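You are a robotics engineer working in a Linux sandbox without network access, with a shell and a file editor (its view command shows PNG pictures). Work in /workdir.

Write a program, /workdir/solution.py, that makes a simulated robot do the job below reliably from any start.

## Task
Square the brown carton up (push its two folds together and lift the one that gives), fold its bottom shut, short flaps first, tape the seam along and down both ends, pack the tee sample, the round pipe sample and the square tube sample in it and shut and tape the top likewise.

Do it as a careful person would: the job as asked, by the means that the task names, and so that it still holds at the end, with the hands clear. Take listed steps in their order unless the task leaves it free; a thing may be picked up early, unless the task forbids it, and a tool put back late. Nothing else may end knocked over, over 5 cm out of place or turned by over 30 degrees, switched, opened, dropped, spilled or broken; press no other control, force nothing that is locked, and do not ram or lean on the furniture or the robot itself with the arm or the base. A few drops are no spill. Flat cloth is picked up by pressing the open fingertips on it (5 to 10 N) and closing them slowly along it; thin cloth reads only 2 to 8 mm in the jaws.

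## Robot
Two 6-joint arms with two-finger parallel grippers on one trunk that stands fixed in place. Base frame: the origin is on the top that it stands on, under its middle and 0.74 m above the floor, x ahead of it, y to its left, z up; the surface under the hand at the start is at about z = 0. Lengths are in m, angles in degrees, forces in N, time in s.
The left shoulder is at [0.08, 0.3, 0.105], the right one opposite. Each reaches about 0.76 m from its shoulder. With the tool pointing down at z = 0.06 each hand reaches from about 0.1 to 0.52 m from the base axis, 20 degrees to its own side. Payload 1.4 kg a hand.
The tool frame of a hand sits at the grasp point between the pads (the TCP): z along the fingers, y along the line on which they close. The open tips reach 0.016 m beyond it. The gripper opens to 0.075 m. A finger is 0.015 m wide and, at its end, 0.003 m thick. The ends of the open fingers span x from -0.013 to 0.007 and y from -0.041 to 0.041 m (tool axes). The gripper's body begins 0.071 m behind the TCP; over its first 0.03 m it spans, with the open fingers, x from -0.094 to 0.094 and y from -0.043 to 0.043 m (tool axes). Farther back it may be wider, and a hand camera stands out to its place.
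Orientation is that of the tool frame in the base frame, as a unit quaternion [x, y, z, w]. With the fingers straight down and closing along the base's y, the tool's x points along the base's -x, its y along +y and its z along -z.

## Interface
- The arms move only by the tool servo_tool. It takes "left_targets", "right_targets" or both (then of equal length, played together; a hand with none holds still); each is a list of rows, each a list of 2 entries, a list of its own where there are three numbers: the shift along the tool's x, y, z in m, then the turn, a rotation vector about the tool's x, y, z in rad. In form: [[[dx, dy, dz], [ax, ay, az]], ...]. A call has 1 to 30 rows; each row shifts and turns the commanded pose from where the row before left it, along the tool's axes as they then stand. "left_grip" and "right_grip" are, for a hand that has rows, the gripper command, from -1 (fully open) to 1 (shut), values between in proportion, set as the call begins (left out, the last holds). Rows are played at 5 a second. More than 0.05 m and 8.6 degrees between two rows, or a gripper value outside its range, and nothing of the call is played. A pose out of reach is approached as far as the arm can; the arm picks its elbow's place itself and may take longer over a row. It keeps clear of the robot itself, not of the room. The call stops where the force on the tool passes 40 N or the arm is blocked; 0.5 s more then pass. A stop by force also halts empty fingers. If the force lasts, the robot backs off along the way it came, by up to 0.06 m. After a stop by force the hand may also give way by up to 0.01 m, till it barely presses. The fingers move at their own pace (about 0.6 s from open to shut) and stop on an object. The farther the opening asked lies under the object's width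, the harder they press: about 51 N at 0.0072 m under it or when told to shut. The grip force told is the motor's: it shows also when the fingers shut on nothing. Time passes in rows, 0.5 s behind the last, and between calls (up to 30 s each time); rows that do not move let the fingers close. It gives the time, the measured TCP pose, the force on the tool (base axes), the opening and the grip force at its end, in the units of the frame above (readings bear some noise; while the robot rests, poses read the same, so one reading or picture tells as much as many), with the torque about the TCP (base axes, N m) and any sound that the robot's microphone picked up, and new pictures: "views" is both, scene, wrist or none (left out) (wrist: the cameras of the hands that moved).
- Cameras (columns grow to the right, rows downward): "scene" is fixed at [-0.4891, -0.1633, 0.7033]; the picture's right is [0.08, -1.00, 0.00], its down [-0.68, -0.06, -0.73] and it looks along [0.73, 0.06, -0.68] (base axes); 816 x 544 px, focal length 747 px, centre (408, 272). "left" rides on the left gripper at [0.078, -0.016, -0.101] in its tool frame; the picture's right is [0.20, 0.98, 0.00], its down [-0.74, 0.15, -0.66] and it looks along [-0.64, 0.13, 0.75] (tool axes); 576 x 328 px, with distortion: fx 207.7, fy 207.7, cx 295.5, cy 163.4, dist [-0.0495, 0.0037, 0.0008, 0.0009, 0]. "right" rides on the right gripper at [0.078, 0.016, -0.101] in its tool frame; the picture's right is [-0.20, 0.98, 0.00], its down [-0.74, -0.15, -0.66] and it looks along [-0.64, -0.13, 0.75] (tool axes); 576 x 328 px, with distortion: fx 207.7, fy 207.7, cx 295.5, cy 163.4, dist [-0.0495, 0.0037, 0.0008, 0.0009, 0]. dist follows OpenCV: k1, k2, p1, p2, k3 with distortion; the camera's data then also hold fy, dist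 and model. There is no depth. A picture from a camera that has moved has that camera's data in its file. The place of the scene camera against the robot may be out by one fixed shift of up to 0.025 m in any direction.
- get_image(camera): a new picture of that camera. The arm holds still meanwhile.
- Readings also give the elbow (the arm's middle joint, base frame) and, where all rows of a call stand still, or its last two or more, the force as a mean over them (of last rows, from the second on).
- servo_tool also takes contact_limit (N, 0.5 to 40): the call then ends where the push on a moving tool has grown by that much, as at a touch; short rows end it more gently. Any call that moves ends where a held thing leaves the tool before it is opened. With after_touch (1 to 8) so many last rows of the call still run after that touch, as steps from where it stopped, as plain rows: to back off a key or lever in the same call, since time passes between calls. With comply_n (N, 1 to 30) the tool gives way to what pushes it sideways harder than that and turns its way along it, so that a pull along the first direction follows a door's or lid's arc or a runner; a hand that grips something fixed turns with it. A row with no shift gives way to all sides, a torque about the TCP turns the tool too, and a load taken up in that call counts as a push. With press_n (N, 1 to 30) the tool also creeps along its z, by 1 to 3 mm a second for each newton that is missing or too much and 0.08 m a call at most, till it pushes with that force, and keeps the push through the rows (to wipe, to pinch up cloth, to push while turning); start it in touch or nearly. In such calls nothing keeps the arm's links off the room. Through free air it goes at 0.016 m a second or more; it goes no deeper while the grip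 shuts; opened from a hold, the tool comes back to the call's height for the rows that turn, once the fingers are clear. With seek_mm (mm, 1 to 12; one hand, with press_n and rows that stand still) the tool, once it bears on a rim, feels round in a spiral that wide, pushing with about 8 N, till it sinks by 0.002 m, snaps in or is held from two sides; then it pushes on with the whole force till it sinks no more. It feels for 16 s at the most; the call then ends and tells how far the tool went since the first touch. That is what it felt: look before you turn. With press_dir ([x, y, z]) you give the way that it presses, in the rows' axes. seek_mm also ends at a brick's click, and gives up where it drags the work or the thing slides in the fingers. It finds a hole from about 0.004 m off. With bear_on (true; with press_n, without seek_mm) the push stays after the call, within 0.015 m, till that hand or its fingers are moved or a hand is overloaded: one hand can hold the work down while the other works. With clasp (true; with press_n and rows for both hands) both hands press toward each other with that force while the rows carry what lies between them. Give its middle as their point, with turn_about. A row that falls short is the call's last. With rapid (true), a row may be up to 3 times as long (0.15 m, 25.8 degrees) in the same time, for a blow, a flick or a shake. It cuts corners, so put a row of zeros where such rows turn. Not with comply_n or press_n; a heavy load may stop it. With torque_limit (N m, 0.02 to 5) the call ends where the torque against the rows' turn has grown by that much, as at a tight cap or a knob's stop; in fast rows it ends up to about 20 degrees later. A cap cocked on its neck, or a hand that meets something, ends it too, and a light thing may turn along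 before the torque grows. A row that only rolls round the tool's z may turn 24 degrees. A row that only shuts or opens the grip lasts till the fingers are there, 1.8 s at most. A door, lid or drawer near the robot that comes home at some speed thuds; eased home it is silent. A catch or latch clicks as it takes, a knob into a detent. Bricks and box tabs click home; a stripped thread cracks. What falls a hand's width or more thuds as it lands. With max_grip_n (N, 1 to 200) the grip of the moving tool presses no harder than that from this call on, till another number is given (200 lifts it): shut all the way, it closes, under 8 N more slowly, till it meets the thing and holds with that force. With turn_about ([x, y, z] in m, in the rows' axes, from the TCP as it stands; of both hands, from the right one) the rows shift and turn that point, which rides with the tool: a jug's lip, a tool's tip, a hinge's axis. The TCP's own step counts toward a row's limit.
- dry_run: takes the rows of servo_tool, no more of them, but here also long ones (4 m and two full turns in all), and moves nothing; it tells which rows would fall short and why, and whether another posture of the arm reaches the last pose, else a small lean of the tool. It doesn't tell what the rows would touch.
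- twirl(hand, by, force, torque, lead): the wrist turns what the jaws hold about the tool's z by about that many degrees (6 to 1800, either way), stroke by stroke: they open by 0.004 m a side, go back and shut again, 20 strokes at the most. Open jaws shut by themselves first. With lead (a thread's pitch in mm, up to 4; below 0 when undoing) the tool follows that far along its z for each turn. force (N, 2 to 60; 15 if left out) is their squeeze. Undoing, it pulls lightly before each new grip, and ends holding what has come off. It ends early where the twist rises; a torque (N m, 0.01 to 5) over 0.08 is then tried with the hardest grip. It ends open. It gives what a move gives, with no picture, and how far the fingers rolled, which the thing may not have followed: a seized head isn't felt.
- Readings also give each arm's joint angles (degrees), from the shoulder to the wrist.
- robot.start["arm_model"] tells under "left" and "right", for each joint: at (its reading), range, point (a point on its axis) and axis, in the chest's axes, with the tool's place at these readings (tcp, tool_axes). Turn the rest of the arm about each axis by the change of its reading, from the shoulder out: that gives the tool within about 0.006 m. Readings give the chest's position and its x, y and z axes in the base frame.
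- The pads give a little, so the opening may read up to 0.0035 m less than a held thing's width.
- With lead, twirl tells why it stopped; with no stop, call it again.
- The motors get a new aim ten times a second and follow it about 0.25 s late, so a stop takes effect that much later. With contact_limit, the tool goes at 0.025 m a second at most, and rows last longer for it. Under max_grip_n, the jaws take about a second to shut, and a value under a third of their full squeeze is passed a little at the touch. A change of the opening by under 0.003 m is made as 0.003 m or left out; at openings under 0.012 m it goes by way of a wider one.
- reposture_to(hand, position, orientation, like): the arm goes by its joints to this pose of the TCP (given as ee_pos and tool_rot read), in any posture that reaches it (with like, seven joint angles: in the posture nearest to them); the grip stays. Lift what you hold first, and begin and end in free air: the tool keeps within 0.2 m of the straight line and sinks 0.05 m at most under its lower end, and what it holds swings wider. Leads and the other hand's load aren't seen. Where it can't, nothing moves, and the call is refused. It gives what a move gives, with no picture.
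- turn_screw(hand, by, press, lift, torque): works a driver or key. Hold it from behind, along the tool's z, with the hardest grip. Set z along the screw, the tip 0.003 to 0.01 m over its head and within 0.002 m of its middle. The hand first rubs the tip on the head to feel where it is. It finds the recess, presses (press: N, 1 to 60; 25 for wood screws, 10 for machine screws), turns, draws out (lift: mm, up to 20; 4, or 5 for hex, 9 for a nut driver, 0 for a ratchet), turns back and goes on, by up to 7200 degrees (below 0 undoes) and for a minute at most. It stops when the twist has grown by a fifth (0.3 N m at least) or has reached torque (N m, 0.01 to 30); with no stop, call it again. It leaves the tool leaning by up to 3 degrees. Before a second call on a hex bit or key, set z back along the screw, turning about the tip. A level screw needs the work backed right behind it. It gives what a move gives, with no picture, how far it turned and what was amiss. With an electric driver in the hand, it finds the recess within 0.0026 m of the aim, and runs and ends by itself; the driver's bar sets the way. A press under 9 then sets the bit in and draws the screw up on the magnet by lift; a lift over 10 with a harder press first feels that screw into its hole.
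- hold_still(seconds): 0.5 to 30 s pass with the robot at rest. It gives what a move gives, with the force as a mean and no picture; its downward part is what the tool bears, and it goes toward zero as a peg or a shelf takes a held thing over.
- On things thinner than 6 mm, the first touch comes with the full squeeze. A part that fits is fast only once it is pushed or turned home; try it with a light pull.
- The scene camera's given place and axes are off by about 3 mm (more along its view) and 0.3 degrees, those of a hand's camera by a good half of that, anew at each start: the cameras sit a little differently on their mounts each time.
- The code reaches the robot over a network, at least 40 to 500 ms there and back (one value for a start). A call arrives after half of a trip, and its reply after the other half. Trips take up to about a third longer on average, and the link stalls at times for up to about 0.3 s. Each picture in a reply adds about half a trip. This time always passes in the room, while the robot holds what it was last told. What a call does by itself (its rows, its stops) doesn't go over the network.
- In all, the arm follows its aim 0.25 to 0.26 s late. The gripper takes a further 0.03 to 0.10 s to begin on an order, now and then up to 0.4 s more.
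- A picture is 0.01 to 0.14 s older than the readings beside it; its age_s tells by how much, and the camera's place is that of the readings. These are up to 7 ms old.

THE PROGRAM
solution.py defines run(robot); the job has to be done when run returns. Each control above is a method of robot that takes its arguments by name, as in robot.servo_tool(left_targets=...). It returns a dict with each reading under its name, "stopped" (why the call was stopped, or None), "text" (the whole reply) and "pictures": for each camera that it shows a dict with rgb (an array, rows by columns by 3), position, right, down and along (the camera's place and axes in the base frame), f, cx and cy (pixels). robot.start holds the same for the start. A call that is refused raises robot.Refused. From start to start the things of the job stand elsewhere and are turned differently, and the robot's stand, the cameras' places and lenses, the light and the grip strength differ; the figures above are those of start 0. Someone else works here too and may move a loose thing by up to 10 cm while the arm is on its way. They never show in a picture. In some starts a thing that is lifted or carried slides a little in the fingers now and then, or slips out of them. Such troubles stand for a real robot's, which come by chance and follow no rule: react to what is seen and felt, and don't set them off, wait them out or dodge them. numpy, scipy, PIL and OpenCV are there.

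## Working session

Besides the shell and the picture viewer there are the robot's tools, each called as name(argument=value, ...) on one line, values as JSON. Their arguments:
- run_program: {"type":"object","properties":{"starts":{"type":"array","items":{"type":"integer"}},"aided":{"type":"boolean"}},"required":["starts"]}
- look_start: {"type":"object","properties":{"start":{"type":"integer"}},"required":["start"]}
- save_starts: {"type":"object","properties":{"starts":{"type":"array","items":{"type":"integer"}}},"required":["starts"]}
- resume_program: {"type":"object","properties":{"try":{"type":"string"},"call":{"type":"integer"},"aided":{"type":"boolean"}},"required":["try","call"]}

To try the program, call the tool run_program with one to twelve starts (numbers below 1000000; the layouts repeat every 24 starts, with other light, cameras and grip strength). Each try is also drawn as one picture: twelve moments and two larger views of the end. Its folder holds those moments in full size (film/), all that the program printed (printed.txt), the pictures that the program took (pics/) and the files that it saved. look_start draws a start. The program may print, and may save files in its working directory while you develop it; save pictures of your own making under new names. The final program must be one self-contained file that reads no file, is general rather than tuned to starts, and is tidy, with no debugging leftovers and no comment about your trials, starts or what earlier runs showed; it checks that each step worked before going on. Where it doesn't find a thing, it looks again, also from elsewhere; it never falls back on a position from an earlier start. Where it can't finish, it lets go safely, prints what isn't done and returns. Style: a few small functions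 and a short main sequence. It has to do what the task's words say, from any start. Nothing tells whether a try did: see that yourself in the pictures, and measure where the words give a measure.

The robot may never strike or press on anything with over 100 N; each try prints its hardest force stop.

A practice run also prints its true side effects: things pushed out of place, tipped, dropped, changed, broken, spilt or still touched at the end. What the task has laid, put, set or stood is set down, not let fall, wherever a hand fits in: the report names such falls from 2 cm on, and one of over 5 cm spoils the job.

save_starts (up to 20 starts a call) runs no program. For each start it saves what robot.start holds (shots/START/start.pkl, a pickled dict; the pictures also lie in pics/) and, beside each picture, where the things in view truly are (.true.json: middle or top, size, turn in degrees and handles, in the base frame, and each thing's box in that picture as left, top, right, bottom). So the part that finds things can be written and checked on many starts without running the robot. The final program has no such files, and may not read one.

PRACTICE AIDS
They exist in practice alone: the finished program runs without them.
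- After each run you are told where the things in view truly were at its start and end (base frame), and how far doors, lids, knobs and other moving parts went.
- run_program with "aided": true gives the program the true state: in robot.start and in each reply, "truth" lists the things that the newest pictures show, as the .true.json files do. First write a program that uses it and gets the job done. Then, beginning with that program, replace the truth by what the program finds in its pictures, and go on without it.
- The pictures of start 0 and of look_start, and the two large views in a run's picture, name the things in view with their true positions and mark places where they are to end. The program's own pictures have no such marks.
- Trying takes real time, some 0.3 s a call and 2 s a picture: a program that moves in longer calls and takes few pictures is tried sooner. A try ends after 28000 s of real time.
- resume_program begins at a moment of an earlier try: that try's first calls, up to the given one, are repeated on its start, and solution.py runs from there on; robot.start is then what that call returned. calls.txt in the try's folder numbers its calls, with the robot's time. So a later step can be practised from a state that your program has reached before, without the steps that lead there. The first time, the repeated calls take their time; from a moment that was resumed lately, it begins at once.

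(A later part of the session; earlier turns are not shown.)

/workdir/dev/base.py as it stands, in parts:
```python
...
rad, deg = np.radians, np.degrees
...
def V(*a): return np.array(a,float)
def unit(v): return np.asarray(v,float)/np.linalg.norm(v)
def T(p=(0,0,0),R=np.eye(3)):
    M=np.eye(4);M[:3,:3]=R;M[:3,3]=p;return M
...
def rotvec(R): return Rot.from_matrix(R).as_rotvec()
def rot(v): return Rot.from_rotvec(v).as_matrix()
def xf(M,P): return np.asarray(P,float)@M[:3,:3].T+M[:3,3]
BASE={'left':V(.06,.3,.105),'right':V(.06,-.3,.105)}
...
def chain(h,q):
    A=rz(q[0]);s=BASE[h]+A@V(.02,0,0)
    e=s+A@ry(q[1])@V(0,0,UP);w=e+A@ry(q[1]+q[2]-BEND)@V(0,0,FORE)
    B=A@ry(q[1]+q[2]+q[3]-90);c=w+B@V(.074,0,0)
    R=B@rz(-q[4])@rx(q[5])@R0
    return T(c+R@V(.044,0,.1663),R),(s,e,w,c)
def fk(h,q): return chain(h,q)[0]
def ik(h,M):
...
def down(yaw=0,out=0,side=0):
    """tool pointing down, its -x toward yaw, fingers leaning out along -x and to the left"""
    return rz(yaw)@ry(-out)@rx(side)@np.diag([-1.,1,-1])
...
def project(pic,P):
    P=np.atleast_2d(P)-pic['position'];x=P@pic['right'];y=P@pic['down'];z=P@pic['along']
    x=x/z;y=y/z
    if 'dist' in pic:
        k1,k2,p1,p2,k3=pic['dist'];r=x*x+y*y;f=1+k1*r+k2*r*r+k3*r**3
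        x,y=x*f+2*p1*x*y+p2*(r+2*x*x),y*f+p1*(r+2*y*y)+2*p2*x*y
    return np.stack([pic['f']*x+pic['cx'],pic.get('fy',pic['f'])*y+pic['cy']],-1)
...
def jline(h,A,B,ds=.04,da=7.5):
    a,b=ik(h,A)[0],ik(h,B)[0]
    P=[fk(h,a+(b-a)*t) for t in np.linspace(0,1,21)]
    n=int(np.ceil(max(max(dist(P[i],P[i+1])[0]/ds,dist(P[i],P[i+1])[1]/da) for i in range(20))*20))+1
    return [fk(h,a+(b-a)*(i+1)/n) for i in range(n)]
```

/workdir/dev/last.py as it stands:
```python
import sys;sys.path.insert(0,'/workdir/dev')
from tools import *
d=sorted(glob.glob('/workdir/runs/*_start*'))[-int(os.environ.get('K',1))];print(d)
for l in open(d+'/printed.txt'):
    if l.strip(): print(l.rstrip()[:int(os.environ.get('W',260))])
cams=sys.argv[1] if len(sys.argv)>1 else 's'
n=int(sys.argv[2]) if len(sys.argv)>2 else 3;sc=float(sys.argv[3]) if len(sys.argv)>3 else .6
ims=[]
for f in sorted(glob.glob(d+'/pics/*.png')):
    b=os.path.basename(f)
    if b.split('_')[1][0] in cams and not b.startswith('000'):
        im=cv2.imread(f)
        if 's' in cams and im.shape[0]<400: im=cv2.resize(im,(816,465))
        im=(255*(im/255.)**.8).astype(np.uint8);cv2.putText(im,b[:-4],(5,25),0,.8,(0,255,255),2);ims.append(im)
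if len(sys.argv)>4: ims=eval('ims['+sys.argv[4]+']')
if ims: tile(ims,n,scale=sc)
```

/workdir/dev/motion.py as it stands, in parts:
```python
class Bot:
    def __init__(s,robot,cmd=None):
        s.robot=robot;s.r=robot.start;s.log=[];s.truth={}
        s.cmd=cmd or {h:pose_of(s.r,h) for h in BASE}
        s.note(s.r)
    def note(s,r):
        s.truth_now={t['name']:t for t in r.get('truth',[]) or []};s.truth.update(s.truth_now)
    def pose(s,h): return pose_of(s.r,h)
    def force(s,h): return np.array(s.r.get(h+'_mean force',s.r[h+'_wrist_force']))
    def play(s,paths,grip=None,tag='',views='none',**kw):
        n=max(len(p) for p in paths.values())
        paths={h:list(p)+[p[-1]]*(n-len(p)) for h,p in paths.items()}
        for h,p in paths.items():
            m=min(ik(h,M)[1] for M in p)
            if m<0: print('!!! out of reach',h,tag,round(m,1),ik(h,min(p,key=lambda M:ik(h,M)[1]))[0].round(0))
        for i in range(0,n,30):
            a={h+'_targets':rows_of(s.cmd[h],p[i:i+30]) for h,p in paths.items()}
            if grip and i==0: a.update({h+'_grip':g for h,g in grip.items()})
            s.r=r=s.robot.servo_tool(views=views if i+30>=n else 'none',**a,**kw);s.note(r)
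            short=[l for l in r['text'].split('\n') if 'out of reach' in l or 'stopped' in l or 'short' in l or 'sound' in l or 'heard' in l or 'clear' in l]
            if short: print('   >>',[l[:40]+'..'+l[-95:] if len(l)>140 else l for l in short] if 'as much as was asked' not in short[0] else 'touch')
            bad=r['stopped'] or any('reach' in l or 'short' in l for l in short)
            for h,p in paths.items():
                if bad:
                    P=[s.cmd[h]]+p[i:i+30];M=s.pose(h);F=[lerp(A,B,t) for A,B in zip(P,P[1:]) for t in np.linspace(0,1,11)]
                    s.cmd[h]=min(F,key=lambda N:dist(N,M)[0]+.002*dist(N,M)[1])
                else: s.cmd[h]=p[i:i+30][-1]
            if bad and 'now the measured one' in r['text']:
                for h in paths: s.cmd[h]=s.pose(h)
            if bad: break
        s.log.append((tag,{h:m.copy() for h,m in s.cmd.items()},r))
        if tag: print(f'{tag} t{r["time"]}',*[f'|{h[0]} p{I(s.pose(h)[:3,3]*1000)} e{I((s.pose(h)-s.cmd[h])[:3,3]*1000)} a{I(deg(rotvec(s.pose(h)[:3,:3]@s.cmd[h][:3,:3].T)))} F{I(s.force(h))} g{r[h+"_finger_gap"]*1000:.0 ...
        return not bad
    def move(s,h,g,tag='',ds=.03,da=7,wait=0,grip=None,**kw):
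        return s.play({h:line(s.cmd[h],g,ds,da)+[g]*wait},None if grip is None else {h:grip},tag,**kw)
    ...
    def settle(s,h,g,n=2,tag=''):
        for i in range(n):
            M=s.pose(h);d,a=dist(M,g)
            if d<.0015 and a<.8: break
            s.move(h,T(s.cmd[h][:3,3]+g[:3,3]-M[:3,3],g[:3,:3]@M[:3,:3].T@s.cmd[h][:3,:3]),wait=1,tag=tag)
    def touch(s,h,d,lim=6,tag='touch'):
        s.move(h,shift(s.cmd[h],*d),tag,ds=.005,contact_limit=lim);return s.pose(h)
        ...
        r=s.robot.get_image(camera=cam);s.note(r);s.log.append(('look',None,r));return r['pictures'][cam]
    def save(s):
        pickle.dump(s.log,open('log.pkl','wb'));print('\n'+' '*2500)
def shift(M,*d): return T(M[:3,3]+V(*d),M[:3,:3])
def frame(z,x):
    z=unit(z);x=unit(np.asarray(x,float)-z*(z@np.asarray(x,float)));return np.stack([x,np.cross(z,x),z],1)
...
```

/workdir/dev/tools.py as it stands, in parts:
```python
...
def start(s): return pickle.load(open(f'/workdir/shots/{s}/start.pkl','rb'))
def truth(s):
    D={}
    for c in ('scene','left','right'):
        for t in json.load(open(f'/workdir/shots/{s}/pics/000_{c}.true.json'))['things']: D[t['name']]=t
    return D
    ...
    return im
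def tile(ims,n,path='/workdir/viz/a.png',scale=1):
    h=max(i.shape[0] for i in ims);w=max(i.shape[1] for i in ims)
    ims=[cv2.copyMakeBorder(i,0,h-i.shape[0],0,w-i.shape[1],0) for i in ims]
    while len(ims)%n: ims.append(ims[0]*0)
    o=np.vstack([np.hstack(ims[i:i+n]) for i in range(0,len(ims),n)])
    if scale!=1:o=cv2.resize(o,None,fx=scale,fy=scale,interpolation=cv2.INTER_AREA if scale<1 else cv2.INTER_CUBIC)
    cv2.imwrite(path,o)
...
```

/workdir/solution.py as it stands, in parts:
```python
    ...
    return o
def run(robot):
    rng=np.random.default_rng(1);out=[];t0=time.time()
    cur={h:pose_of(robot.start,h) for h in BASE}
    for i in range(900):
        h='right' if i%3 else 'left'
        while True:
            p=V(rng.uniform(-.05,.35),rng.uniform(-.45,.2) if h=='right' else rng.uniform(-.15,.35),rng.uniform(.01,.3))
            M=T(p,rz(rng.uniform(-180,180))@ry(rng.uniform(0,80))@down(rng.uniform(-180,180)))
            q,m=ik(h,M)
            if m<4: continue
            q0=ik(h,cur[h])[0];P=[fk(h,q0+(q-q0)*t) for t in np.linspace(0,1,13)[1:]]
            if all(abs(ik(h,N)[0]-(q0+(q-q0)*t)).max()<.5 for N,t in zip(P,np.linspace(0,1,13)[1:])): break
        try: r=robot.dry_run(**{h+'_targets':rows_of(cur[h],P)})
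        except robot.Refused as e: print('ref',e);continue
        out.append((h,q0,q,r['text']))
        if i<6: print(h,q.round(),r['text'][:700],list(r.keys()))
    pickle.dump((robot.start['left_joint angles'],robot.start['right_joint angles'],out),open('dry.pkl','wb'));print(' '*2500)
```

```bash
cd /workdir/dev; cat > fitcol2.py <<'E'
from tools import *
from scipy.optimize import minimize
Ms,J,Y,H,Q=pickle.load(open('col.pkl','rb'))
def seg(P,A,B):
    d=B-A;t=np.clip(((P-A)*d).sum(-1)/np.maximum((d*d).sum(-1),1e-9),0,1);return np.linalg.norm(P-A-t[...,None]*d,axis=-1)
x0=np.array([[0,0,0,.02],[.085,.016,-.108,.02],[-.06,.03,-.07,.04],[-.06,-.03,-.07,.04],[0,.04,-.03,.02],[0,-.04,-.03,.02],[-.044,0,-.14,.04],[.03,0,-.1,.02]])
def clear(x,i=slice(None)):
    S=x[:-3].reshape(-1,4);P=np.einsum('nij,kj->nki',Ms[i,:3,:3],S[:,:3])+Ms[i,None,:3,3]
    d1=seg(P,V(.06,-.3,0),V(.06,-.3,.105+x[-1]))-x[-3];d2=seg(P,J[i,0][:,None],J[i,1][:,None])-x[-2]
    return (np.minimum(d1,d2)-S[:,3]).min(1)
x=np.r_[x0.ravel(),.055,.035,0];c=clear(x)
far=Y&(c>.04);print(far.sum());
for i in np.where(far)[0][:40]: print(H[i],Q[i].round(),Ms[i,:3,3].round(2),c[i].round(3))
i=np.where(c<.05)[0];s=np.where(Y[i],-1,1)
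f=lambda z:np.log1p(np.exp(-s*clear(z,i)/.002)).sum()+3000*((z-x)**2).sum()
z=minimize(f,x,method='L-BFGS-B').x;print(z[:-3].reshape(-1,4).round(3),z[-3:].round(3));c=clear(z,i)
print('bad with c>0',np.sort(c[s<0])[-12:].round(3),'ok with c<0',np.sort(c[s>0])[:12].round(3))
E
python3 fitcol2.py
```

```text
124
True [-101.  -26.  112.   25.   -2.  -19.] [-0.01  0.05  0.3 ] 0.206
True [-92.  12.  98.  59.  25.  99.] [0.02 0.07 0.1 ] 0.21
True [-103.   26.  117.   66.  -49.   54.] [ 0.15 -0.04  0.06] 0.134
False [ 94. -12. 125.  44.  14.  21.] [ 0.07 -0.03  0.09] 0.101
False [96. 20. 93. 77. 10. 16.] [ 0.04 -0.02  0.09] 0.106
False [ 79.  15. 141. -33. -25. -74.] [0.11 0.14 0.01] 0.218
True [ -92.   18.  112.   82.  -47. -103.] [ 0.14 -0.07  0.05] 0.127
True [-90.   6. 105.  80.   5.  -8.] [ 0.04 -0.09  0.11] 0.068
True [-91.  23. 141. -47. -54.  78.] [0.21 0.07 0.06] 0.183
True [-89.  -2. 118.  12.  51.  48.] [-0.04  0.1   0.16] 0.239
False [106.   1. 102.  84.  20. -91.] [ 0.08 -0.03  0.16] 0.132
False [82. 42. 62. 72. -8. 94.] [0.06 0.17 0.07] 0.203
False [108.  -3. 125.  77.  14. -53.] [ 0.09 -0.14  0.09] 0.056
False [102.   1. 130. -10.  35. -14.] [0.08 0.11 0.11] 0.205
False [ 90.   4. 105.  50.  -4.  -1.] [0.05 0.04 0.1 ] 0.138
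False [ 85.   7. 107.  71.  -2.  72.] [ 0.04 -0.03  0.08] 0.156
False [ 78.  -0. 129.  31.  27.  74.] [0.17 0.01 0.03] 0.188
True [-83.  56.  51.  80.  16. -42.] [0.04 0.14 0.02] 0.163
False [ 84.   5. 116.  41.  -3.  12.] [0.08 0.02 0.05] 0.134
False [116.  -4. 112.  73.  38.  42.] [ 0.04 -0.07  0.13] 0.1
False [ 82.  -3.  90.  67. -61. -44.] [-0.03  0.01  0.27] 0.161
False [ 96.  16. 136.  47.  41. -49.] [ 0.18 -0.11  0.01] 0.098
False [ 93.  11. 122.  65.  23.  13.] [ 0.11 -0.12  0.04] 0.049
False [105.  -6. 120.  83.  -4. -64.] [ 0.05 -0.15  0.1 ] 0.054
False [  97.   33.  103.   21.   39. -102.] [0.14 0.17 0.03] 0.256
True [-105.   -5.  105.   68.  -24.  100.] [0.09 0.02 0.18] 0.166
False [91. 35. 80. 62.  7. 38.] [0.04 0.1  0.03] 0.204
False [ 83.  14. 114.  72.  -7.  23.] [ 0.05 -0.11  0.05] 0.087
True [-92.  25.  97.  51.  18.  46.] [0.03 0.07 0.02] 0.199
True [-82.  -9. 115.  59.   1. -83.] [ 0.05 -0.01  0.12] 0.16
True [-64.  34. 114.  65.  59. -34.] [ 0.03 -0.02  0.05] 0.121
True [-95.  26. 118.  75.  -9. -51.] [ 0.04 -0.15  0.01] 0.074
False [ 94.   5. 126.  47.  14. -20.] [ 0.1  -0.06  0.02] 0.077
True [-88.  24.  96.  47.  -5. -33.] [0.07 0.09 0.03] 0.211
False [ 87.   9. 117.  29.   4.  37.] [0.06 0.07 0.03] 0.205
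False [ 88.   3. 119.  49.  -5. -34.] [ 0.08 -0.02  0.05] 0.114
True [ -84.  -28.  146.   -2.    6. -102.] [0.04 0.06 0.18] 0.169
False [  99.   26.  118.   -8.   57. -102.] [0.16 0.14 0.1 ] 0.219
False [87. 22. 85. 68. 10. 46.] [0.08 0.06 0.09] 0.199
False [ 97.   1. 124.  51.  17. -17.] [ 0.09 -0.06  0.05] 0.073
[[-0.004 -0.026  0.016  0.02 ]
 [ 0.076  0.016 -0.113  0.035]
 [-0.061  0.054 -0.058  0.041]
 [-0.074 -0.033 -0.073  0.048]
 [ 0.028  0.084 -0.02  -0.005]
 [-0.002 -0.045 -0.008  0.023]
 [-0.044  0.001 -0.14   0.04 ]
 [ 0.03  -0.    -0.1    0.02 ]] [ 0.063  0.029 -0.05 ]
bad with c>0 [0.009 0.011 0.013 0.021 0.021 0.021 0.023 0.024 0.029 0.034 0.044 0.048] ok with c<0 [-0.029 -0.014 -0.014 -0.011 -0.01  -0.008 -0.007 -0.006 -0.005 -0.005 -0.005 -0.005]/workdir/dev/fitcol2.py:15: RuntimeWarning: overflow encountered in exp
  f=lambda z:np.log1p(np.exp(-s*clear(z,i)/.002)).sum()+3000*((z-x)**2).sum()
scipy/optimize/_numdiff.py:686: RuntimeWarning: invalid value encountered in subtract
  df = [f_eval - f0 for f_eval in f_evals]
```

```bash
cd /workdir/dev; cat > t.py <<'E'
from tools import *
import re
a,b,o=pickle.load(open('/workdir/runs/012_start22/dry.pkl','rb'))
n=0
for h,q0,q,t in o:
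    m=re.search(r'row ([\d, ]+) \(row (\d+): (.*?); short by ([\d.]+) m and ([\d.]+) deg',t)
    if 'fall short' in t and not m: print(t[:200])
Ms,J,Y,H,Q=pickle.load(open('col.pkl','rb'))
def seg(P,A,B):
    d=B-A;t=np.clip(((P-A)*d).sum(-1)/np.maximum((d*d).sum(-1),1e-9),0,1);return np.linalg.norm(P-A-t[...,None]*d,axis=-1)
P=lambda *p:Ms[:,:3,:3]@V(*p)+Ms[:,:3,3]
pts=np.stack([P(0,0,0),P(-.044,0,-.1),P(.085,.016,-.108),J[:,3],J[:,2],(J[:,1]+J[:,2])/2],1)
d=np.hypot(pts[...,0],pts[...,1]);k=d.argmin(1);pm=pts[np.arange(len(k)),k]
for i in np.where((d.min(1)<.04)&~Y)[0][:60]: print(H[i],k[i],pm[i].round(3))
E
python3 t.py
```

```text
False 4 [ 0.026 -0.024  0.374]
True 5 [0.029 0.003 0.23 ]
False 2 [-0.008 -0.026  0.201]
False 0 [0.016 0.018 0.251]
True 5 [0.029 0.011 0.34 ]
False 2 [0.02  0.025 0.14 ]
True 2 [ 0.033 -0.017  0.225]
True 2 [-0.002 -0.017  0.226]
True 2 [0.037 0.007 0.126]
False 2 [0.031 0.009 0.246]
True 2 [0.035 0.011 0.233]
True 2 [-0.005 -0.     0.248]
False 2 [ 0.027 -0.016  0.226]
False 2 [0.025 0.001 0.184]
False 2 [ 0.002 -0.014  0.205]
False 4 [ 0.013 -0.     0.344]
False 4 [0.006 0.006 0.329]
False 0 [ 0.017 -0.03   0.235]
False 2 [-0.006  0.029  0.167]
False 0 [0.02  0.013 0.221]
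False 2 [ 0.01  -0.001  0.219]
False 2 [0.009 0.015 0.194]
True 2 [0.014 0.005 0.217]
False 3 [0.006 0.007 0.344]
True 0 [ 0.016 -0.025  0.282]
False 5 [-0.013 -0.034  0.306]
False 2 [0.01  0.021 0.184]
False 2 [0.006 0.031 0.271]
False 4 [0.024 0.013 0.301]
True 2 [-0.008  0.019  0.302]
False 5 [0.012 0.009 0.303]
False 5 [0.011 0.023 0.284]
True 2 [0.017 0.026 0.292]
False 3 [0.008 0.015 0.218]
True 2 [ 0.014 -0.029  0.225]
False 4 [ 0.007 -0.     0.399]
True 0 [ 0.009 -0.007  0.189]
True 4 [0.02  0.016 0.34 ]
True 3 [0.013 0.022 0.338]
True 2 [ 0.026 -0.016  0.277]
True 2 [-0.014 -0.022  0.29 ]
True 0 [0.013 0.03  0.197]
True 4 [ 0.019 -0.017  0.337]
False 5 [0.01  0.033 0.317]
False 5 [0.017 0.028 0.29 ]
False 0 [ 0.028 -0.013  0.16 ]
True 4 [-0.005  0.003  0.36 ]
```

```bash
cd /workdir/dev; cat > t.py <<'E'
from tools import *
Ms,J,Y,H,Q=pickle.load(open('col.pkl','rb'))
P=lambda *p:Ms[:,:3,:3]@V(*p)+Ms[:,:3,3]
pts=[P(0,0,0),P(-.044,0,-.08),P(.085,.016,-.108),P(-.044,0,-.125),J[:,3],J[:,2]]+[J[:,1]+(J[:,2]-J[:,1])*t for t in(.25,.5,.75)]
pts=np.stack(pts,1)
def seg(P,A,B):
    d=B-A;t=np.clip(((P-A)*d).sum(-1)/np.maximum((d*d).sum(-1),1e-9),0,1);return np.linalg.norm(P-A-t[...,None]*d,axis=-1)
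own=np.minimum(seg(pts[:,:3],V(.06,-.3,0),V(.06,-.3,.1)),seg(pts[:,:3],J[:,:1],J[:,1:2])).min(1)
d=np.hypot(pts[...,0],pts[...,1])
im=np.full((700,1000,3),255,np.uint8)
for i in np.argsort(Y):
    if own[i]<.12: continue
    for k in (range(9) if not Y[i] else [d[i].argmin()]):
        p=pts[i,k]
        if d[i,k]<.16: cv2.circle(im,(int(d[i,k]*3000),int(650-p[2]*1400)),4 if Y[i] else 2,(0,0,255) if Y[i] else (0,160,0),-1)
        if d[i,k]<.16 and Y[i]: cv2.putText(im,str(k),(int(d[i,k]*3000)+4,int(650-p[2]*1400)),0,.4,(0,0,0))
    if Y[i]: cv2.circle(im,(int(750-pts[i,0,1]*900),int(450-pts[i,0,0]*900)),3,(255,0,0) if H[i] else (0,0,255),-1)
for z in np.arange(0,.5,.1): cv2.putText(im,f'{z:.1f}',(0,int(650-z*1400)),0,.5,(0,0,0))
cv2.circle(im,(750,450),45,(0,0,0))
cv2.imwrite('/workdir/viz/a.png',im)
E
python3 t.py
```

```text
(no output)
```

View /workdir/viz/a.png

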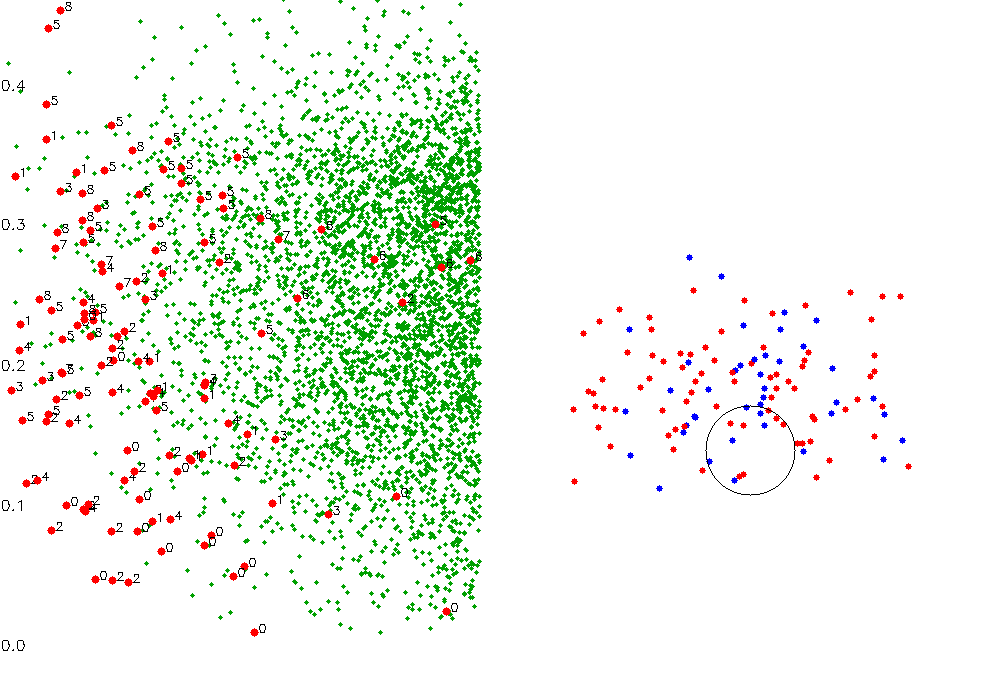

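```bash
cd /workdir/dev; cat > t.py <<'E'
from tools import *
Ms,J,Y,H,Q=pickle.load(open('col.pkl','rb'))
P=lambda *p:Ms[:,:3,:3]@V(*p)+Ms[:,:3,3]
pts=[P(0,0,0),P(-.03,0,-.04),P(-.044,0,-.08),P(.085,.016,-.108),P(-.044,0,-.125),J[:,3],(J[:,3]+J[:,2])/2,J[:,2]]+[J[:,1]+(J[:,2]-J[:,1])*t for t in np.arange(0,1,.1)]
pts=np.stack(pts,1);pts[H]*=V(1,-1,1)
ims=[]
for z0,z1 in((0,.06),(.06,.12),(.12,.18),(.18,.24),(.24,.3),(.3,.36),(.36,.42),(.42,.6)):
    im=np.full((360,360,3),255,np.uint8)
    for y,c in((~Y,(0,160,0)),):
        p=pts[y].reshape(-1,3);p=p[(p[:,2]>z0)&(p[:,2]<z1)]
        for a in p: cv2.circle(im,(int(180-a[1]*1200),int(200-a[0]*1200)),1,c,-1)
    cv2.circle(im,(180,200),24,(0,0,255));cv2.putText(im,str(z0),(5,350),0,.7,(0,0,0));ims.append(im)
tile(ims,4)
E
python3 t.py
```

```text
(no output)
```

View /workdir/viz/a.png

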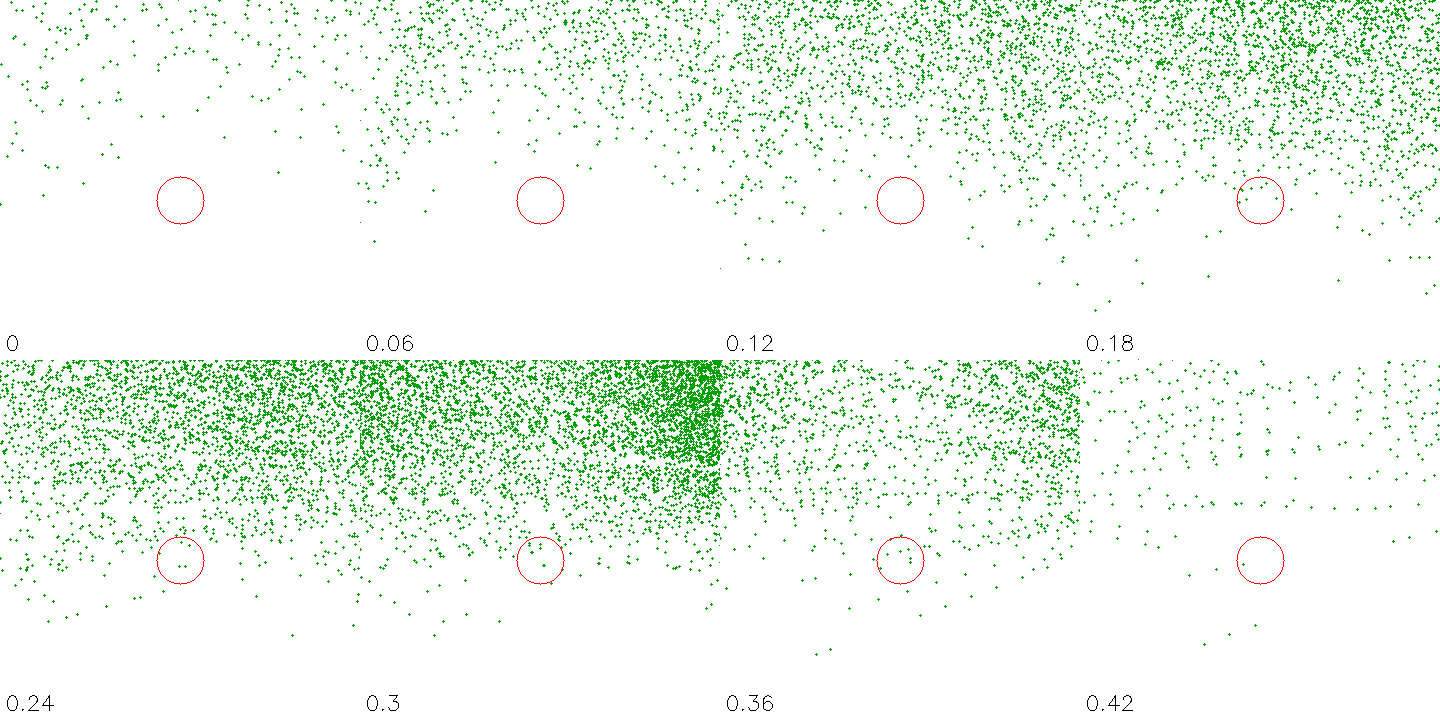

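```bash
cd /workdir/dev; cat > t.py <<'E'
from tools import *
ims=[]
for s in (0,22,5,13):
    p=start(s)['pictures']['scene'];im=p['rgb'][:,:,::-1].copy()
    for x in (0,-.05,-.1):
        for z in np.arange(0,.55,.05):
            u=project(p,(x,0,z))[0];cv2.circle(im,(int(u[0]),int(u[1])),3,{0:(0,0,255),-.05:(0,255,0),-.1:(255,255,0)}[x],-1)
    ims.append(im)
    print(p['position'])
tile(ims,2,scale=.8)
E
python3 t.py
```

```text
[-0.4891 -0.1633  0.7033]
[-0.1448  0.8252  0.9911]
[-0.2487 -0.0649  0.9368]
[-0.5267 -0.4041  1.16  ]
```

View /workdir/viz/a.png

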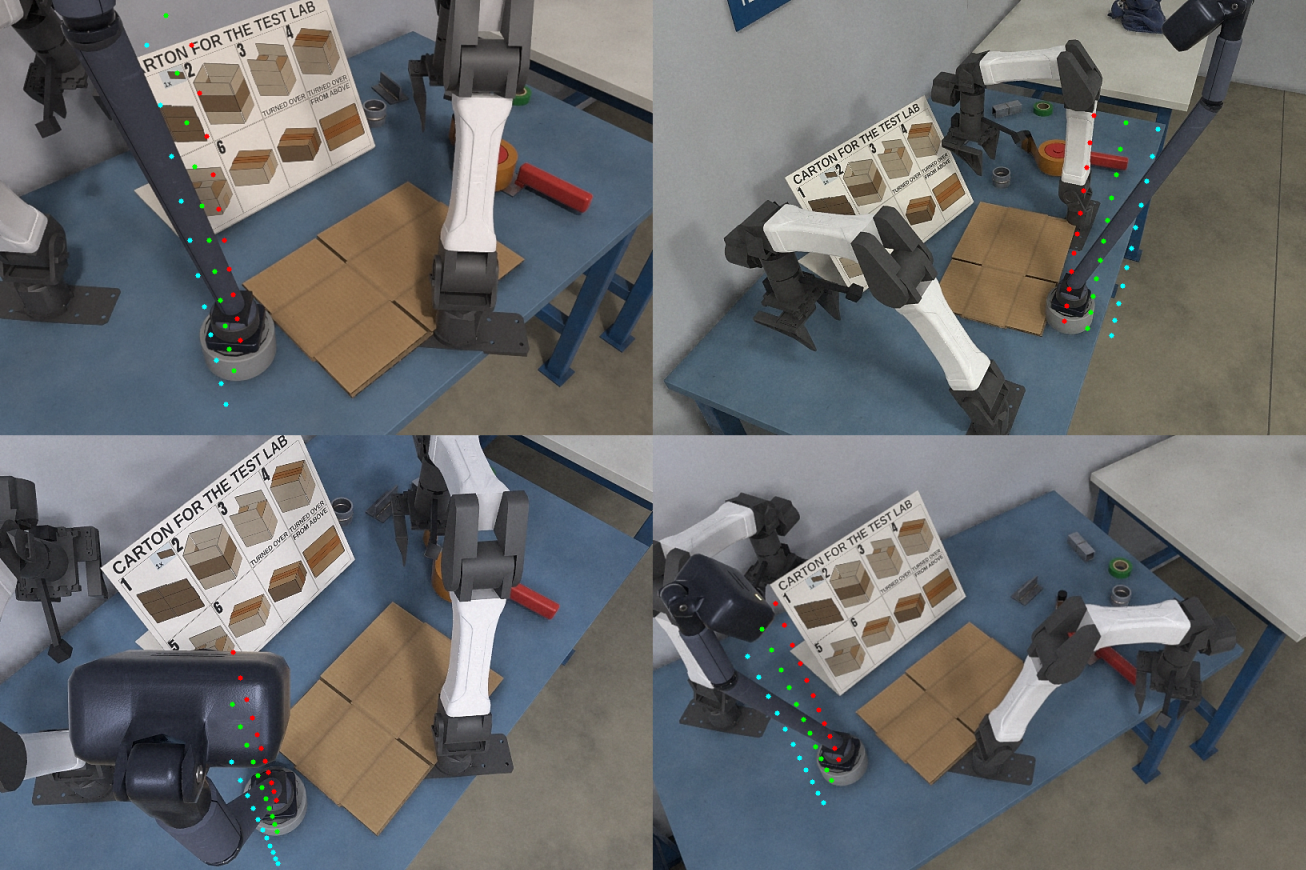

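```bash
cd /workdir/dev; cat > fitcol2.py <<'E'
from tools import *
from scipy.optimize import minimize
Ms,J,Y,H,Q=pickle.load(open('col.pkl','rb'))
def seg(P,A,B):
    d=B-A;t=np.clip(((P-A)*d).sum(-1)/np.maximum((d*d).sum(-1),1e-9),0,1);return np.linalg.norm(P-A-t[...,None]*d,axis=-1)
x0=np.array([[0,.036,0,.012],[0,-.036,0,.012],[.085,.016,-.108,.025],[-.06,.03,-.07,.035],[-.06,-.03,-.07,.035],[-.02,.045,-.04,.025],[-.02,-.045,-.04,.025],[-.044,0,-.14,.04],[.03,0,-.1,.02]])
n=x0.size
def parts(x,i):
    S=x[:n].reshape(-1,4);P=np.einsum('nij,kj->nki',Ms[i,:3,:3],S[:,:3])+Ms[i,None,:3,3];r=S[:,3]
    rb,ru,hb,rp,hp,rl,sl,r6,r4,rf=x[n:]
    d1=seg(P,V(.06,-.3,0),V(.06,-.3,hb))-rb-r;d2=seg(P,J[i,0][:,None],J[i,1][:,None])-ru-r
    A=np.concatenate([P,J[i,3][:,None],J[i,2][:,None]]+[(J[i,1]+(J[i,2]-J[i,1])*t)[:,None] for t in np.arange(0,1,.125)],1);ra=np.r_[r,r6,r4,[rf]*8]
    d3=seg(A,V(0,0,0),V(0,0,hp))-rp-ra;d4=seg(A,V(0,0,.1),V(-sl*5,0,.6))-rl-ra;d5=seg(A,V(.06,.3,0),V(.06,.3,.2))-rb-ra
    return np.stack([d.min(1) for d in(d1,d2,d3,d4,d5)],1)
clear=lambda x,i=slice(None):parts(x,i).min(1)
x=np.r_[x0.ravel(),.055,.035,.08,.055,.06,.025,.04,.04,.04,.035];c=clear(x)
far=Y&(c>.04);print(far.sum());
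for i in np.where(far)[0][:40]: print(H[i],Q[i].round(),Ms[i,:3,3].round(2),c[i].round(3))
i=np.where(c<.04)[0];s=np.where(Y[i],-1,1)
f=lambda z:np.logaddexp(0,-s*clear(z,i)/.002).clip(0,6).sum()+20000*((z-x)**2).sum()
z=minimize(f,x,method='L-BFGS-B').x;print(z[:n].reshape(-1,4).round(3),z[n:].round(3));c=clear(z,i)
print('bad with c>0',np.sort(c[s<0])[-22:].round(3),'ok with c<0',np.sort(c[s>0])[:22].round(3))
print(np.bincount(parts(z,i)[s<0].argmin(1)))
E
python3 fitcol2.py
```

```text
2
False [ 92.   0. 138.  66.  29. -64.] [ 0.17 -0.17  0.05] 0.044
False [-75. -26. 140.  61.   5. -44.] [ 0.05 -0.45  0.06] 0.043
[[-0.005  0.03  -0.     0.01 ]
 [-0.003 -0.038  0.008  0.017]
 [ 0.076  0.015 -0.113  0.024]
 [-0.064  0.03  -0.077  0.039]
 [-0.063 -0.032 -0.071  0.031]
 [-0.017  0.044 -0.043  0.03 ]
 [-0.015 -0.044 -0.04   0.026]
 [-0.044  0.001 -0.14   0.039]
 [ 0.03   0.    -0.1    0.02 ]] [0.065 0.039 0.081 0.046 0.051 0.019 0.039 0.039 0.04  0.03 ]
bad with c>0 [0.014 0.014 0.015 0.015 0.017 0.017 0.018 0.018 0.019 0.02  0.022 0.022 0.024 0.028 0.03  0.031 0.032 0.032 0.033 0.034 0.042 0.046] ok with c<0 [-0.026 -0.02  -0.019 -0.016 -0.015 -0.015 -0.01  -0.008 -0.005 -0.005 -0.004 -0.004 -0.003 -0.003 -0.003 -0.003 -0.003 -0.003 -0.003 -0.002 -0.002 -0.002]
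[64 45 35 82  7]
```

```bash
cd /workdir; cat >> dev/base.py <<'E'
def seg(P,A,B):
    d=B-A;t=np.clip((P-A)@d/max(d@d,1e-9),0,1);return np.linalg.norm(P-A-t[...,None]*d,axis=-1)
def balls(h,q,gap=.075):
    """centres and radii of balls that fill the hand (9), the wrist (2) and the arm"""
    M,(s,e,w,c)=chain(h,q);g=gap/2;k=.016 if h=='right' else -.016
    S=np.array([[0,g,.002,.013],[0,-g,.002,.013],[.08,k,-.11,.024],[-.06,.025,-.074,.035],[-.06,-.025,-.074,.035],[-.018,g+.005,-.04,.026],[-.018,-g-.005,-.04,.026],[-.044,0,-.14,.04],[.03,0,-.1,.02]])
    P=np.vstack([xf(M,S[:,:3]),c,w,[e+(w-e)*t for t in np.arange(0,1,.17)],[s+(e-s)*t for t in(.4,.7)]])
    return P,np.r_[S[:,3],.042,.042,[.035]*8],(s,e)
def selfclear(h,q,gap=.075):
    P,r,(s,e)=balls(h,q,gap);B=BASE[h]*(1,1,0);O=B*(1,-1,0)
    return min((seg(P[:9],B,B+(0,0,.081))-.065-r[:9]).min(),(seg(P[:9],s,e)-.039-r[:9]).min(),(seg(P,V(0,0,0),V(0,0,.055))-.048-r).min(),(seg(P,V(0,0,.1),V(-.195,0,.6))-.02-r).min(),(seg(P,O,O+(0,0,.2))-.065-r).min())
def apart(ql,qr,gl=.075,gr=.075):
    P,r,_=balls('left',ql,gl);Q,t,_=balls('right',qr,gr)
    return (np.linalg.norm(P[:,None]-Q,axis=-1)-r[:,None]-t).min()
E
python3 - <<'E'
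import re
s=open('/workdir/dev/motion.py').read()
s=s.replace("""            if m<0: print('!!! out of reach',h,tag,round(m,1),ik(h,min(p,key=lambda M:ik(h,M)[1]))[0].round(0))
""","""            if m<0: raise Abort(f'out of reach {h} {tag} {m:.1f} {ik(h,min(p,key=lambda M:ik(h,M)[1]))[0].round(0)}')
            c=min(selfclear(h,ik(h,M)[0],s.r[h+'_finger_gap']) for M in p)
            if c<.005: print('! self',h,tag,round(c,3))
""")
s=s.replace("""            if bad: break
        s.log""","""            if bad: break
        if bad and 'approached as far' in r['text']: raise Abort('short '+tag)
        s.log""")
s=s.replace("class Bot:","class Abort(Exception): pass\nclass Bot:")
s=s.replace("""    def save(s):
        pickle.dump(s.log,open('log.pkl','wb'));print('\\n'+' '*2500)""","""    def save(s):
        pickle.dump(s.log,open('log.pkl','wb'));print('CMD',{h:(m[:3,3].round(5).tolist(),rotvec(m[:3,:3]).round(5).tolist()) for h,m in s.cmd.items()});print('\\n'+' '*2500)""")
s+='''
def run(robot):
    b=Bot(robot,globals().get('CMD') and {h:T(p,rot(v)) for h,(p,v) in CMD.items()})
    try: job(b)
    except (Abort,robot.Refused) as e: print('ABORT',e)
    except Exception:
        import traceback;print(traceback.format_exc())
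    b.save()
L,R='left','right'
def cframe(b):
    """the flat carton's frame, from its top layer"""
    t=b.truth['brown carton left wall'];a=b.truth['brown carton back wall'];u=V(*a['centre'])-t['centre'];u[2]=0;u=unit(u)
    return T(V(*t['centre'][:2],0)+u*.035,frame((0,0,1),u))
'''
open('/workdir/dev/motion.py','w').write(s)
E
cat > mk.sh <<'E'
#!/bin/bash
cd /workdir; cat dev/base.py dev/motion.py "$@" > solution.py; python3 -c "import ast;ast.parse(open('/workdir/solution.py').read())"
E
chmod +x mk.sh
cat > dev/p6.py <<'E'
def job(b):
    C=cframe(b)
    tip=lambda p,Rm:C@T(p,Rm)@T((-.007,0,-.016))
    gr=lambda z:tip((.13,0,z),down(45))
    gl=lambda y,z,t=0:tip((-.02,y,z),down(90,t))
    b.play({R:jline(R,b.cmd[R],gr(.06)),L:jline(L,b.cmd[L],gl(.145,.06))},{L:1,R:1},'go')
    b.move(R,gr(.03));b.touch(R,(0,0,-.04));b.move(R,shift(b.cmd[R],0,0,-.006),'hold')
    b.move(L,gl(.145,.02));z0=b.touch(L,(0,0,-.04))[2,3]-gl(0,0)[2,3];print('z0',z0)
    b.move(L,gl(.145,z0+.02));b.move(L,gl(.145,z0+.007),ds=.004);b.settle(L,gl(.145,z0+.007),3,tag='h')
    d=b.cmd[L][:3,3]-gl(.145,.007)[:3,3];d[:2]=0
    b.move(L,shift(gl(.11,.007),*d),'push',ds=.004,wait=1,views='both')
    for a in range(10,121,10):
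        r=.06
        b.move(L,shift(gl(.05+r*np.cos(rad(a)),.012+r*np.sin(rad(a))),*d),f'a{a}',ds=.005,wait=1,views='both' if a%30==0 else 'none')
    b.move(L,gl(.06,.12),'up',wait=3,views='both')
    b.move(L,gl(.06,.12),'wait',wait=25)
E
./mk.sh dev/p6.py
```

```text
(no output)
```

run_program(starts=[22], aided=true)

```text
start 22: the program ran to its end; ended at 42 s after 25 calls; force stops 0; side effects: lab carton back is still touched; picture: runs/013_start22/film.png
truly, at the start (base frame, m): brown carton middle [0.169, -0.023, 0.002], turned -86.0 degrees; tee sample middle [0.478, -0.554, 0.018], turned 84.0 degrees; brown carton inside top [0.125, -0.026, 0.079], turned -86.0 degrees; round pipe sample middle [0.296, -0.379, 0.019], turned -35.0 degrees; square tube sample middle [0.408, -0.726, 0.015], turned 46.0 degrees; brown carton back top flap middle [0.268, -0.166, 0.011], turned to 0.0 degrees (shut 90.0, open 0.0); brown carton back wall middle [0.179, -0.172, 0.011], turned to 178.0 degrees (shut 90.0, open 0.0); leaflet middle [0.48, -0.094, 0.133], turned -106.0 degrees; brown carton back bottom flap middle [0.091, -0.178, 0.011], turned to 0.0 degrees (shut 90.0, open 0.0); red tape gun middle [0.144, -0.523, 0.029], turned 5.0 degrees; brown carton front top flap middle [0.258, -0.017, 0.002], turned to 0.0 degrees (shut 90.0, open 0.0); brown carton left top flap middle [0.251, 0.018, 0.008], turned to 0.0 degrees (shut 90.0, open 0.0); brown carton left wall middle [0.167, 0.012, 0.008], turned to 2.0 degrees (shut 90.0, open 0.0); brown carton front bottom flap middle [0.08, -0.029, 0.002], turned to 0.0 degrees (shut 90.0, open 0.0); brown carton left bottom flap middle [0.082, 0.007, 0.008], turned to 0.0 degrees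 (shut 90.0, open 0.0)
truly, at the end (base frame, m): brown carton middle [0.157, -0.022, 0.006], turned -81.0 degrees; tee sample middle [0.478, -0.554, 0.018], turned 84.0 degrees; brown carton inside top [0.114, -0.032, 0.082], turned -81.0 degrees; square tube sample middle [0.408, -0.726, 0.015], turned 46.0 degrees; brown carton back wall middle [0.181, -0.171, 0.009], turned to 178.0 degrees (shut 90.0, open 0.0); brown carton back top flap middle [0.269, -0.156, 0.009], turned to 0.0 degrees (shut 90.0, open 0.0); brown carton back bottom flap middle [0.094, -0.185, 0.009], turned to 0.0 degrees (shut 90.0, open 0.0); brown carton left top flap middle [0.236, 0.026, 0.013], turned to -0.1 degrees (shut 90.0, open 0.0); brown carton front top flap middle [0.245, -0.008, 0.006], turned to 0.5 degrees (shut 90.0, open 0.0); brown carton left wall middle [0.152, 0.012, 0.013], turned to 2.0 degrees (shut 90.0, open 0.0); brown carton front bottom flap middle [0.07, -0.037, 0.006], turned to 0.0 degrees (shut 90.0, open 0.0); brown carton left bottom flap middle [0.068, -0.001, 0.013], turned to 0.0 degrees (shut 90.0, open 0.0); leaflet middle [0.48, -0.094, 0.133], turned -106.0 degrees; red tape gun middle [0.144, -0.523, 0.029], turned 5.0 degrees
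truly, parts that move: brown carton back top flap turns from 90 (shut) to 0 (open) degrees: 0 at the start, 0 to 0 on the way, 0 at the end; brown carton back wall turns from 90 (shut) to 0 (open) degrees: 178 at the start, 178 to 178 on the way, 178 at the end; brown carton back bottom flap turns from 90 (shut) to 0 (open) degrees: 0 at the start, 0 to 0 on the way, 0 at the end; brown carton front top flap turns from 90 (shut) to 0 (open) degrees: 0 at the start, 0 to 0.5 on the way, 0.5 at the end; brown carton left top flap turns from 90 (shut) to 0 (open) degrees: 0 at the start, -0.1 to 0 on the way, -0.1 at the end; brown carton left wall turns from 90 (shut) to 0 (open) degrees: 2 at the start, 2 to 2 on the way, 2 at the end; brown carton front bottom flap turns from 90 (shut) to 0 (open) degrees: 0 at the start, 0 to 0 on the way, 0 at the end; brown carton left bottom flap turns from 90 (shut) to 0 (open) degrees: 0 at the start, 0 to 0 on the way, 0 at the end
```

```bash
cd /workdir; python3 dev/last.py sl 4 .5
```

```text
/workdir/runs/013_start22
go t2.4 |r p(184,-158,77) e(1,-1,1) a(0,1,0) F(5,2,2) g0 |l p(314,12,80) e(-6,5,4) a(0,1,-2) F(-8,7,-3) g0 W2/?/178 B0/?/0/0 T0/?/0/0 C(169,-23,2)y-86t0
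   >> touch
touch t5.5 |r p(183,-157,28) e(0,0,0) a(1,0,0) F(0,-2,1) g0 W2/?/178 B0/?/0/0 T0/?/0/0 C(169,-23,6)y-86t2
hold t6.4 |r p(183,-157,28) e(0,1,6) a(1,0,0) F(0,-3,6) g0 W2/?/178 B0/?/0/0 T0/?/0/0 C(169,-23,6)y-86t2
touch t9.6 |l p(315,8,17) e(-4,1,21) a(-1,0,-1) F(2,-2,8) g0 W2/?/178 B0/?/0/0 T0/?/0/0 C(169,-23,6)y-86t2
z0 0.000899999999999998
h t12.9 |l p(318,6,28) e(-6,1,14) a(-1,0,-2) F(-1,1,3) g0 W2/?/178 B0/?/0/0 T0/?/0/0 C(169,-23,6)y-86t2
h t13.9 |l p(320,7,25) e(-6,1,15) a(-1,0,-2) F(-2,1,3) g0 W2/?/178 B0/?/0/0 T0/?/0/0 C(169,-23,6)y-86t2
push t16.9 |l p(308,7,19) e(23,3,9) a(-1,-4,0) F(10,-3,4) g0 W2/?/178 B0/?/0/0 T0/?/0/0 C(169,-23,6)y-86t2
a10 t18.5 |l p(286,11,21) e(3,7,-5) a(1,0,-1) F(3,-1,-2) g0 W2/?/178 B0/?/0/0 T-0/?/0/0 C(164,-22,6)y-84t2
a20 t19.9 |l p(279,16,25) e(-2,12,-11) a(2,1,-1) F(2,0,-5) g0 W2/?/178 B0/?/0/0 T-0/?/0/0 C(158,-22,6)y-81t2
a30 t21.3 |l p(273,16,35) e(-4,11,-10) a(2,2,-1) F(2,0,-4) g0 W2/?/178 B0/?/0/0 T-0/?/0/0 C(157,-22,6)y-81t2
a40 t22.8 |l p(267,15,45) e(-4,12,-9) a(2,2,-1) F(2,1,-4) g0 W2/?/178 B0/?/0/0 T-0/?/0/0 C(157,-22,6)y-81t2
a50 t24.1 |l p(261,12,54) e(-3,9,-7) a(1,1,-1) F(2,-1,-3) g0 W2/?/178 B0/?/0/0 T-0/?/0/0 C(157,-22,6)y-81t2
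a60 t25.5 |l p(254,9,64) e(-1,7,-4) a(1,1,-1) F(5,-3,-2) g0 W2/?/178 B0/?/0/0 T-0/?/0/0 C(157,-22,6)y-81t2
a70 t27.0 |l p(247,5,71) e(2,3,-1) a(0,0,-1) F(7,-7,2) g0 W2/?/178 B0/?/0/0 T-0/?/0/0 C(157,-22,6)y-81t2
a80 t28.3 |l p(236,5,73) e(0,4,-1) a(0,0,-1) F(6,-6,2) g0 W2/?/178 B0/?/0/0 T-0/?/0/0 C(157,-22,6)y-81t2
a90 t29.7 |l p(225,6,74) e(0,5,-1) a(1,1,-1) F(6,-6,1) g0 W2/?/178 B0/?/0/0 T-0/?/0/0 C(157,-22,6)y-81t2
a100 t31.2 |l p(214,6,75) e(-1,6,1) a(1,1,-1) F(7,-7,1) g0 W2/?/178 B0/?/0/0 T-0/?/0/0 C(157,-22,6)y-81t2
a110 t32.5 |l p(203,6,72) e(-1,7,0) a(1,1,-1) F(6,-7,2) g0 W2/?/178 B0/?/0/0 T-0/?/0/0 C(157,-22,6)y-81t2
a120 t33.9 |l p(192,6,69) e(-3,7,1) a(1,1,-1) F(6,-7,1) g0 W2/?/178 B0/?/0/0 T-0/?/0/0 C(157,-22,6)y-81t2
up t35.8 |l p(228,8,143) e(-7,7,7) a(0,0,-1) F(-6,6,-4) g0 W2/?/178 B0/?/0/0 T-0/?/0/0 C(157,-22,6)y-81t2
wait t41.7 |l p(228,8,143) e(-7,6,7) a(0,0,-1) F(-6,6,-4) g0 W2/?/178 B0/?/0/0 T-0/?/0/0 C(157,-22,6)y-81t2
CMD {'left': ([0.23483, 0.00139, 0.136], [0.10228, -3.13993, -0.0]), 'right': ([0.183, -0.15727, 0.022], [-1.1071, -2.94006, 0.0])}
```

```bash
cd /workdir; cat > dev/p7.py <<'E'
def job(b):
    rng=np.random.default_rng(2)
    home={L:ik(L,T((.2,.2,.2),down(-45,30)))[0],R:ik(R,T((.3,-.35,.2),down(0,30)))[0]}
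    b.play({h:jline(h,b.cmd[h],fk(h,home[h])) for h in home},{L:1,R:1})
    for i in range(40):
        P={}
        for h in home:
            while True:
                q=home[h]+rng.uniform(-1,1,6)*V(12,20,15,30,30,40)*(1 if i%4==0 else 0) if i%4==0 else ik(h,b.cmd[h])[0]+rng.choice([-1,1],6)*rng.uniform(3,5,6)
                M=fk(h,q)
                if ik(h,M)[1]>3 and M[2,3]>.13 and M[0,3]<(.33 if h==L else .5) and selfclear(h,q)>.02 and (M[1,3]>.12 if h==L else M[1,3]<-.3): break
            P[h]=jline(h,b.cmd[h],M)+[M]*(i%2)
        b.play(P)
E
./mk.sh dev/p7.py
```

```text
(no output)
```

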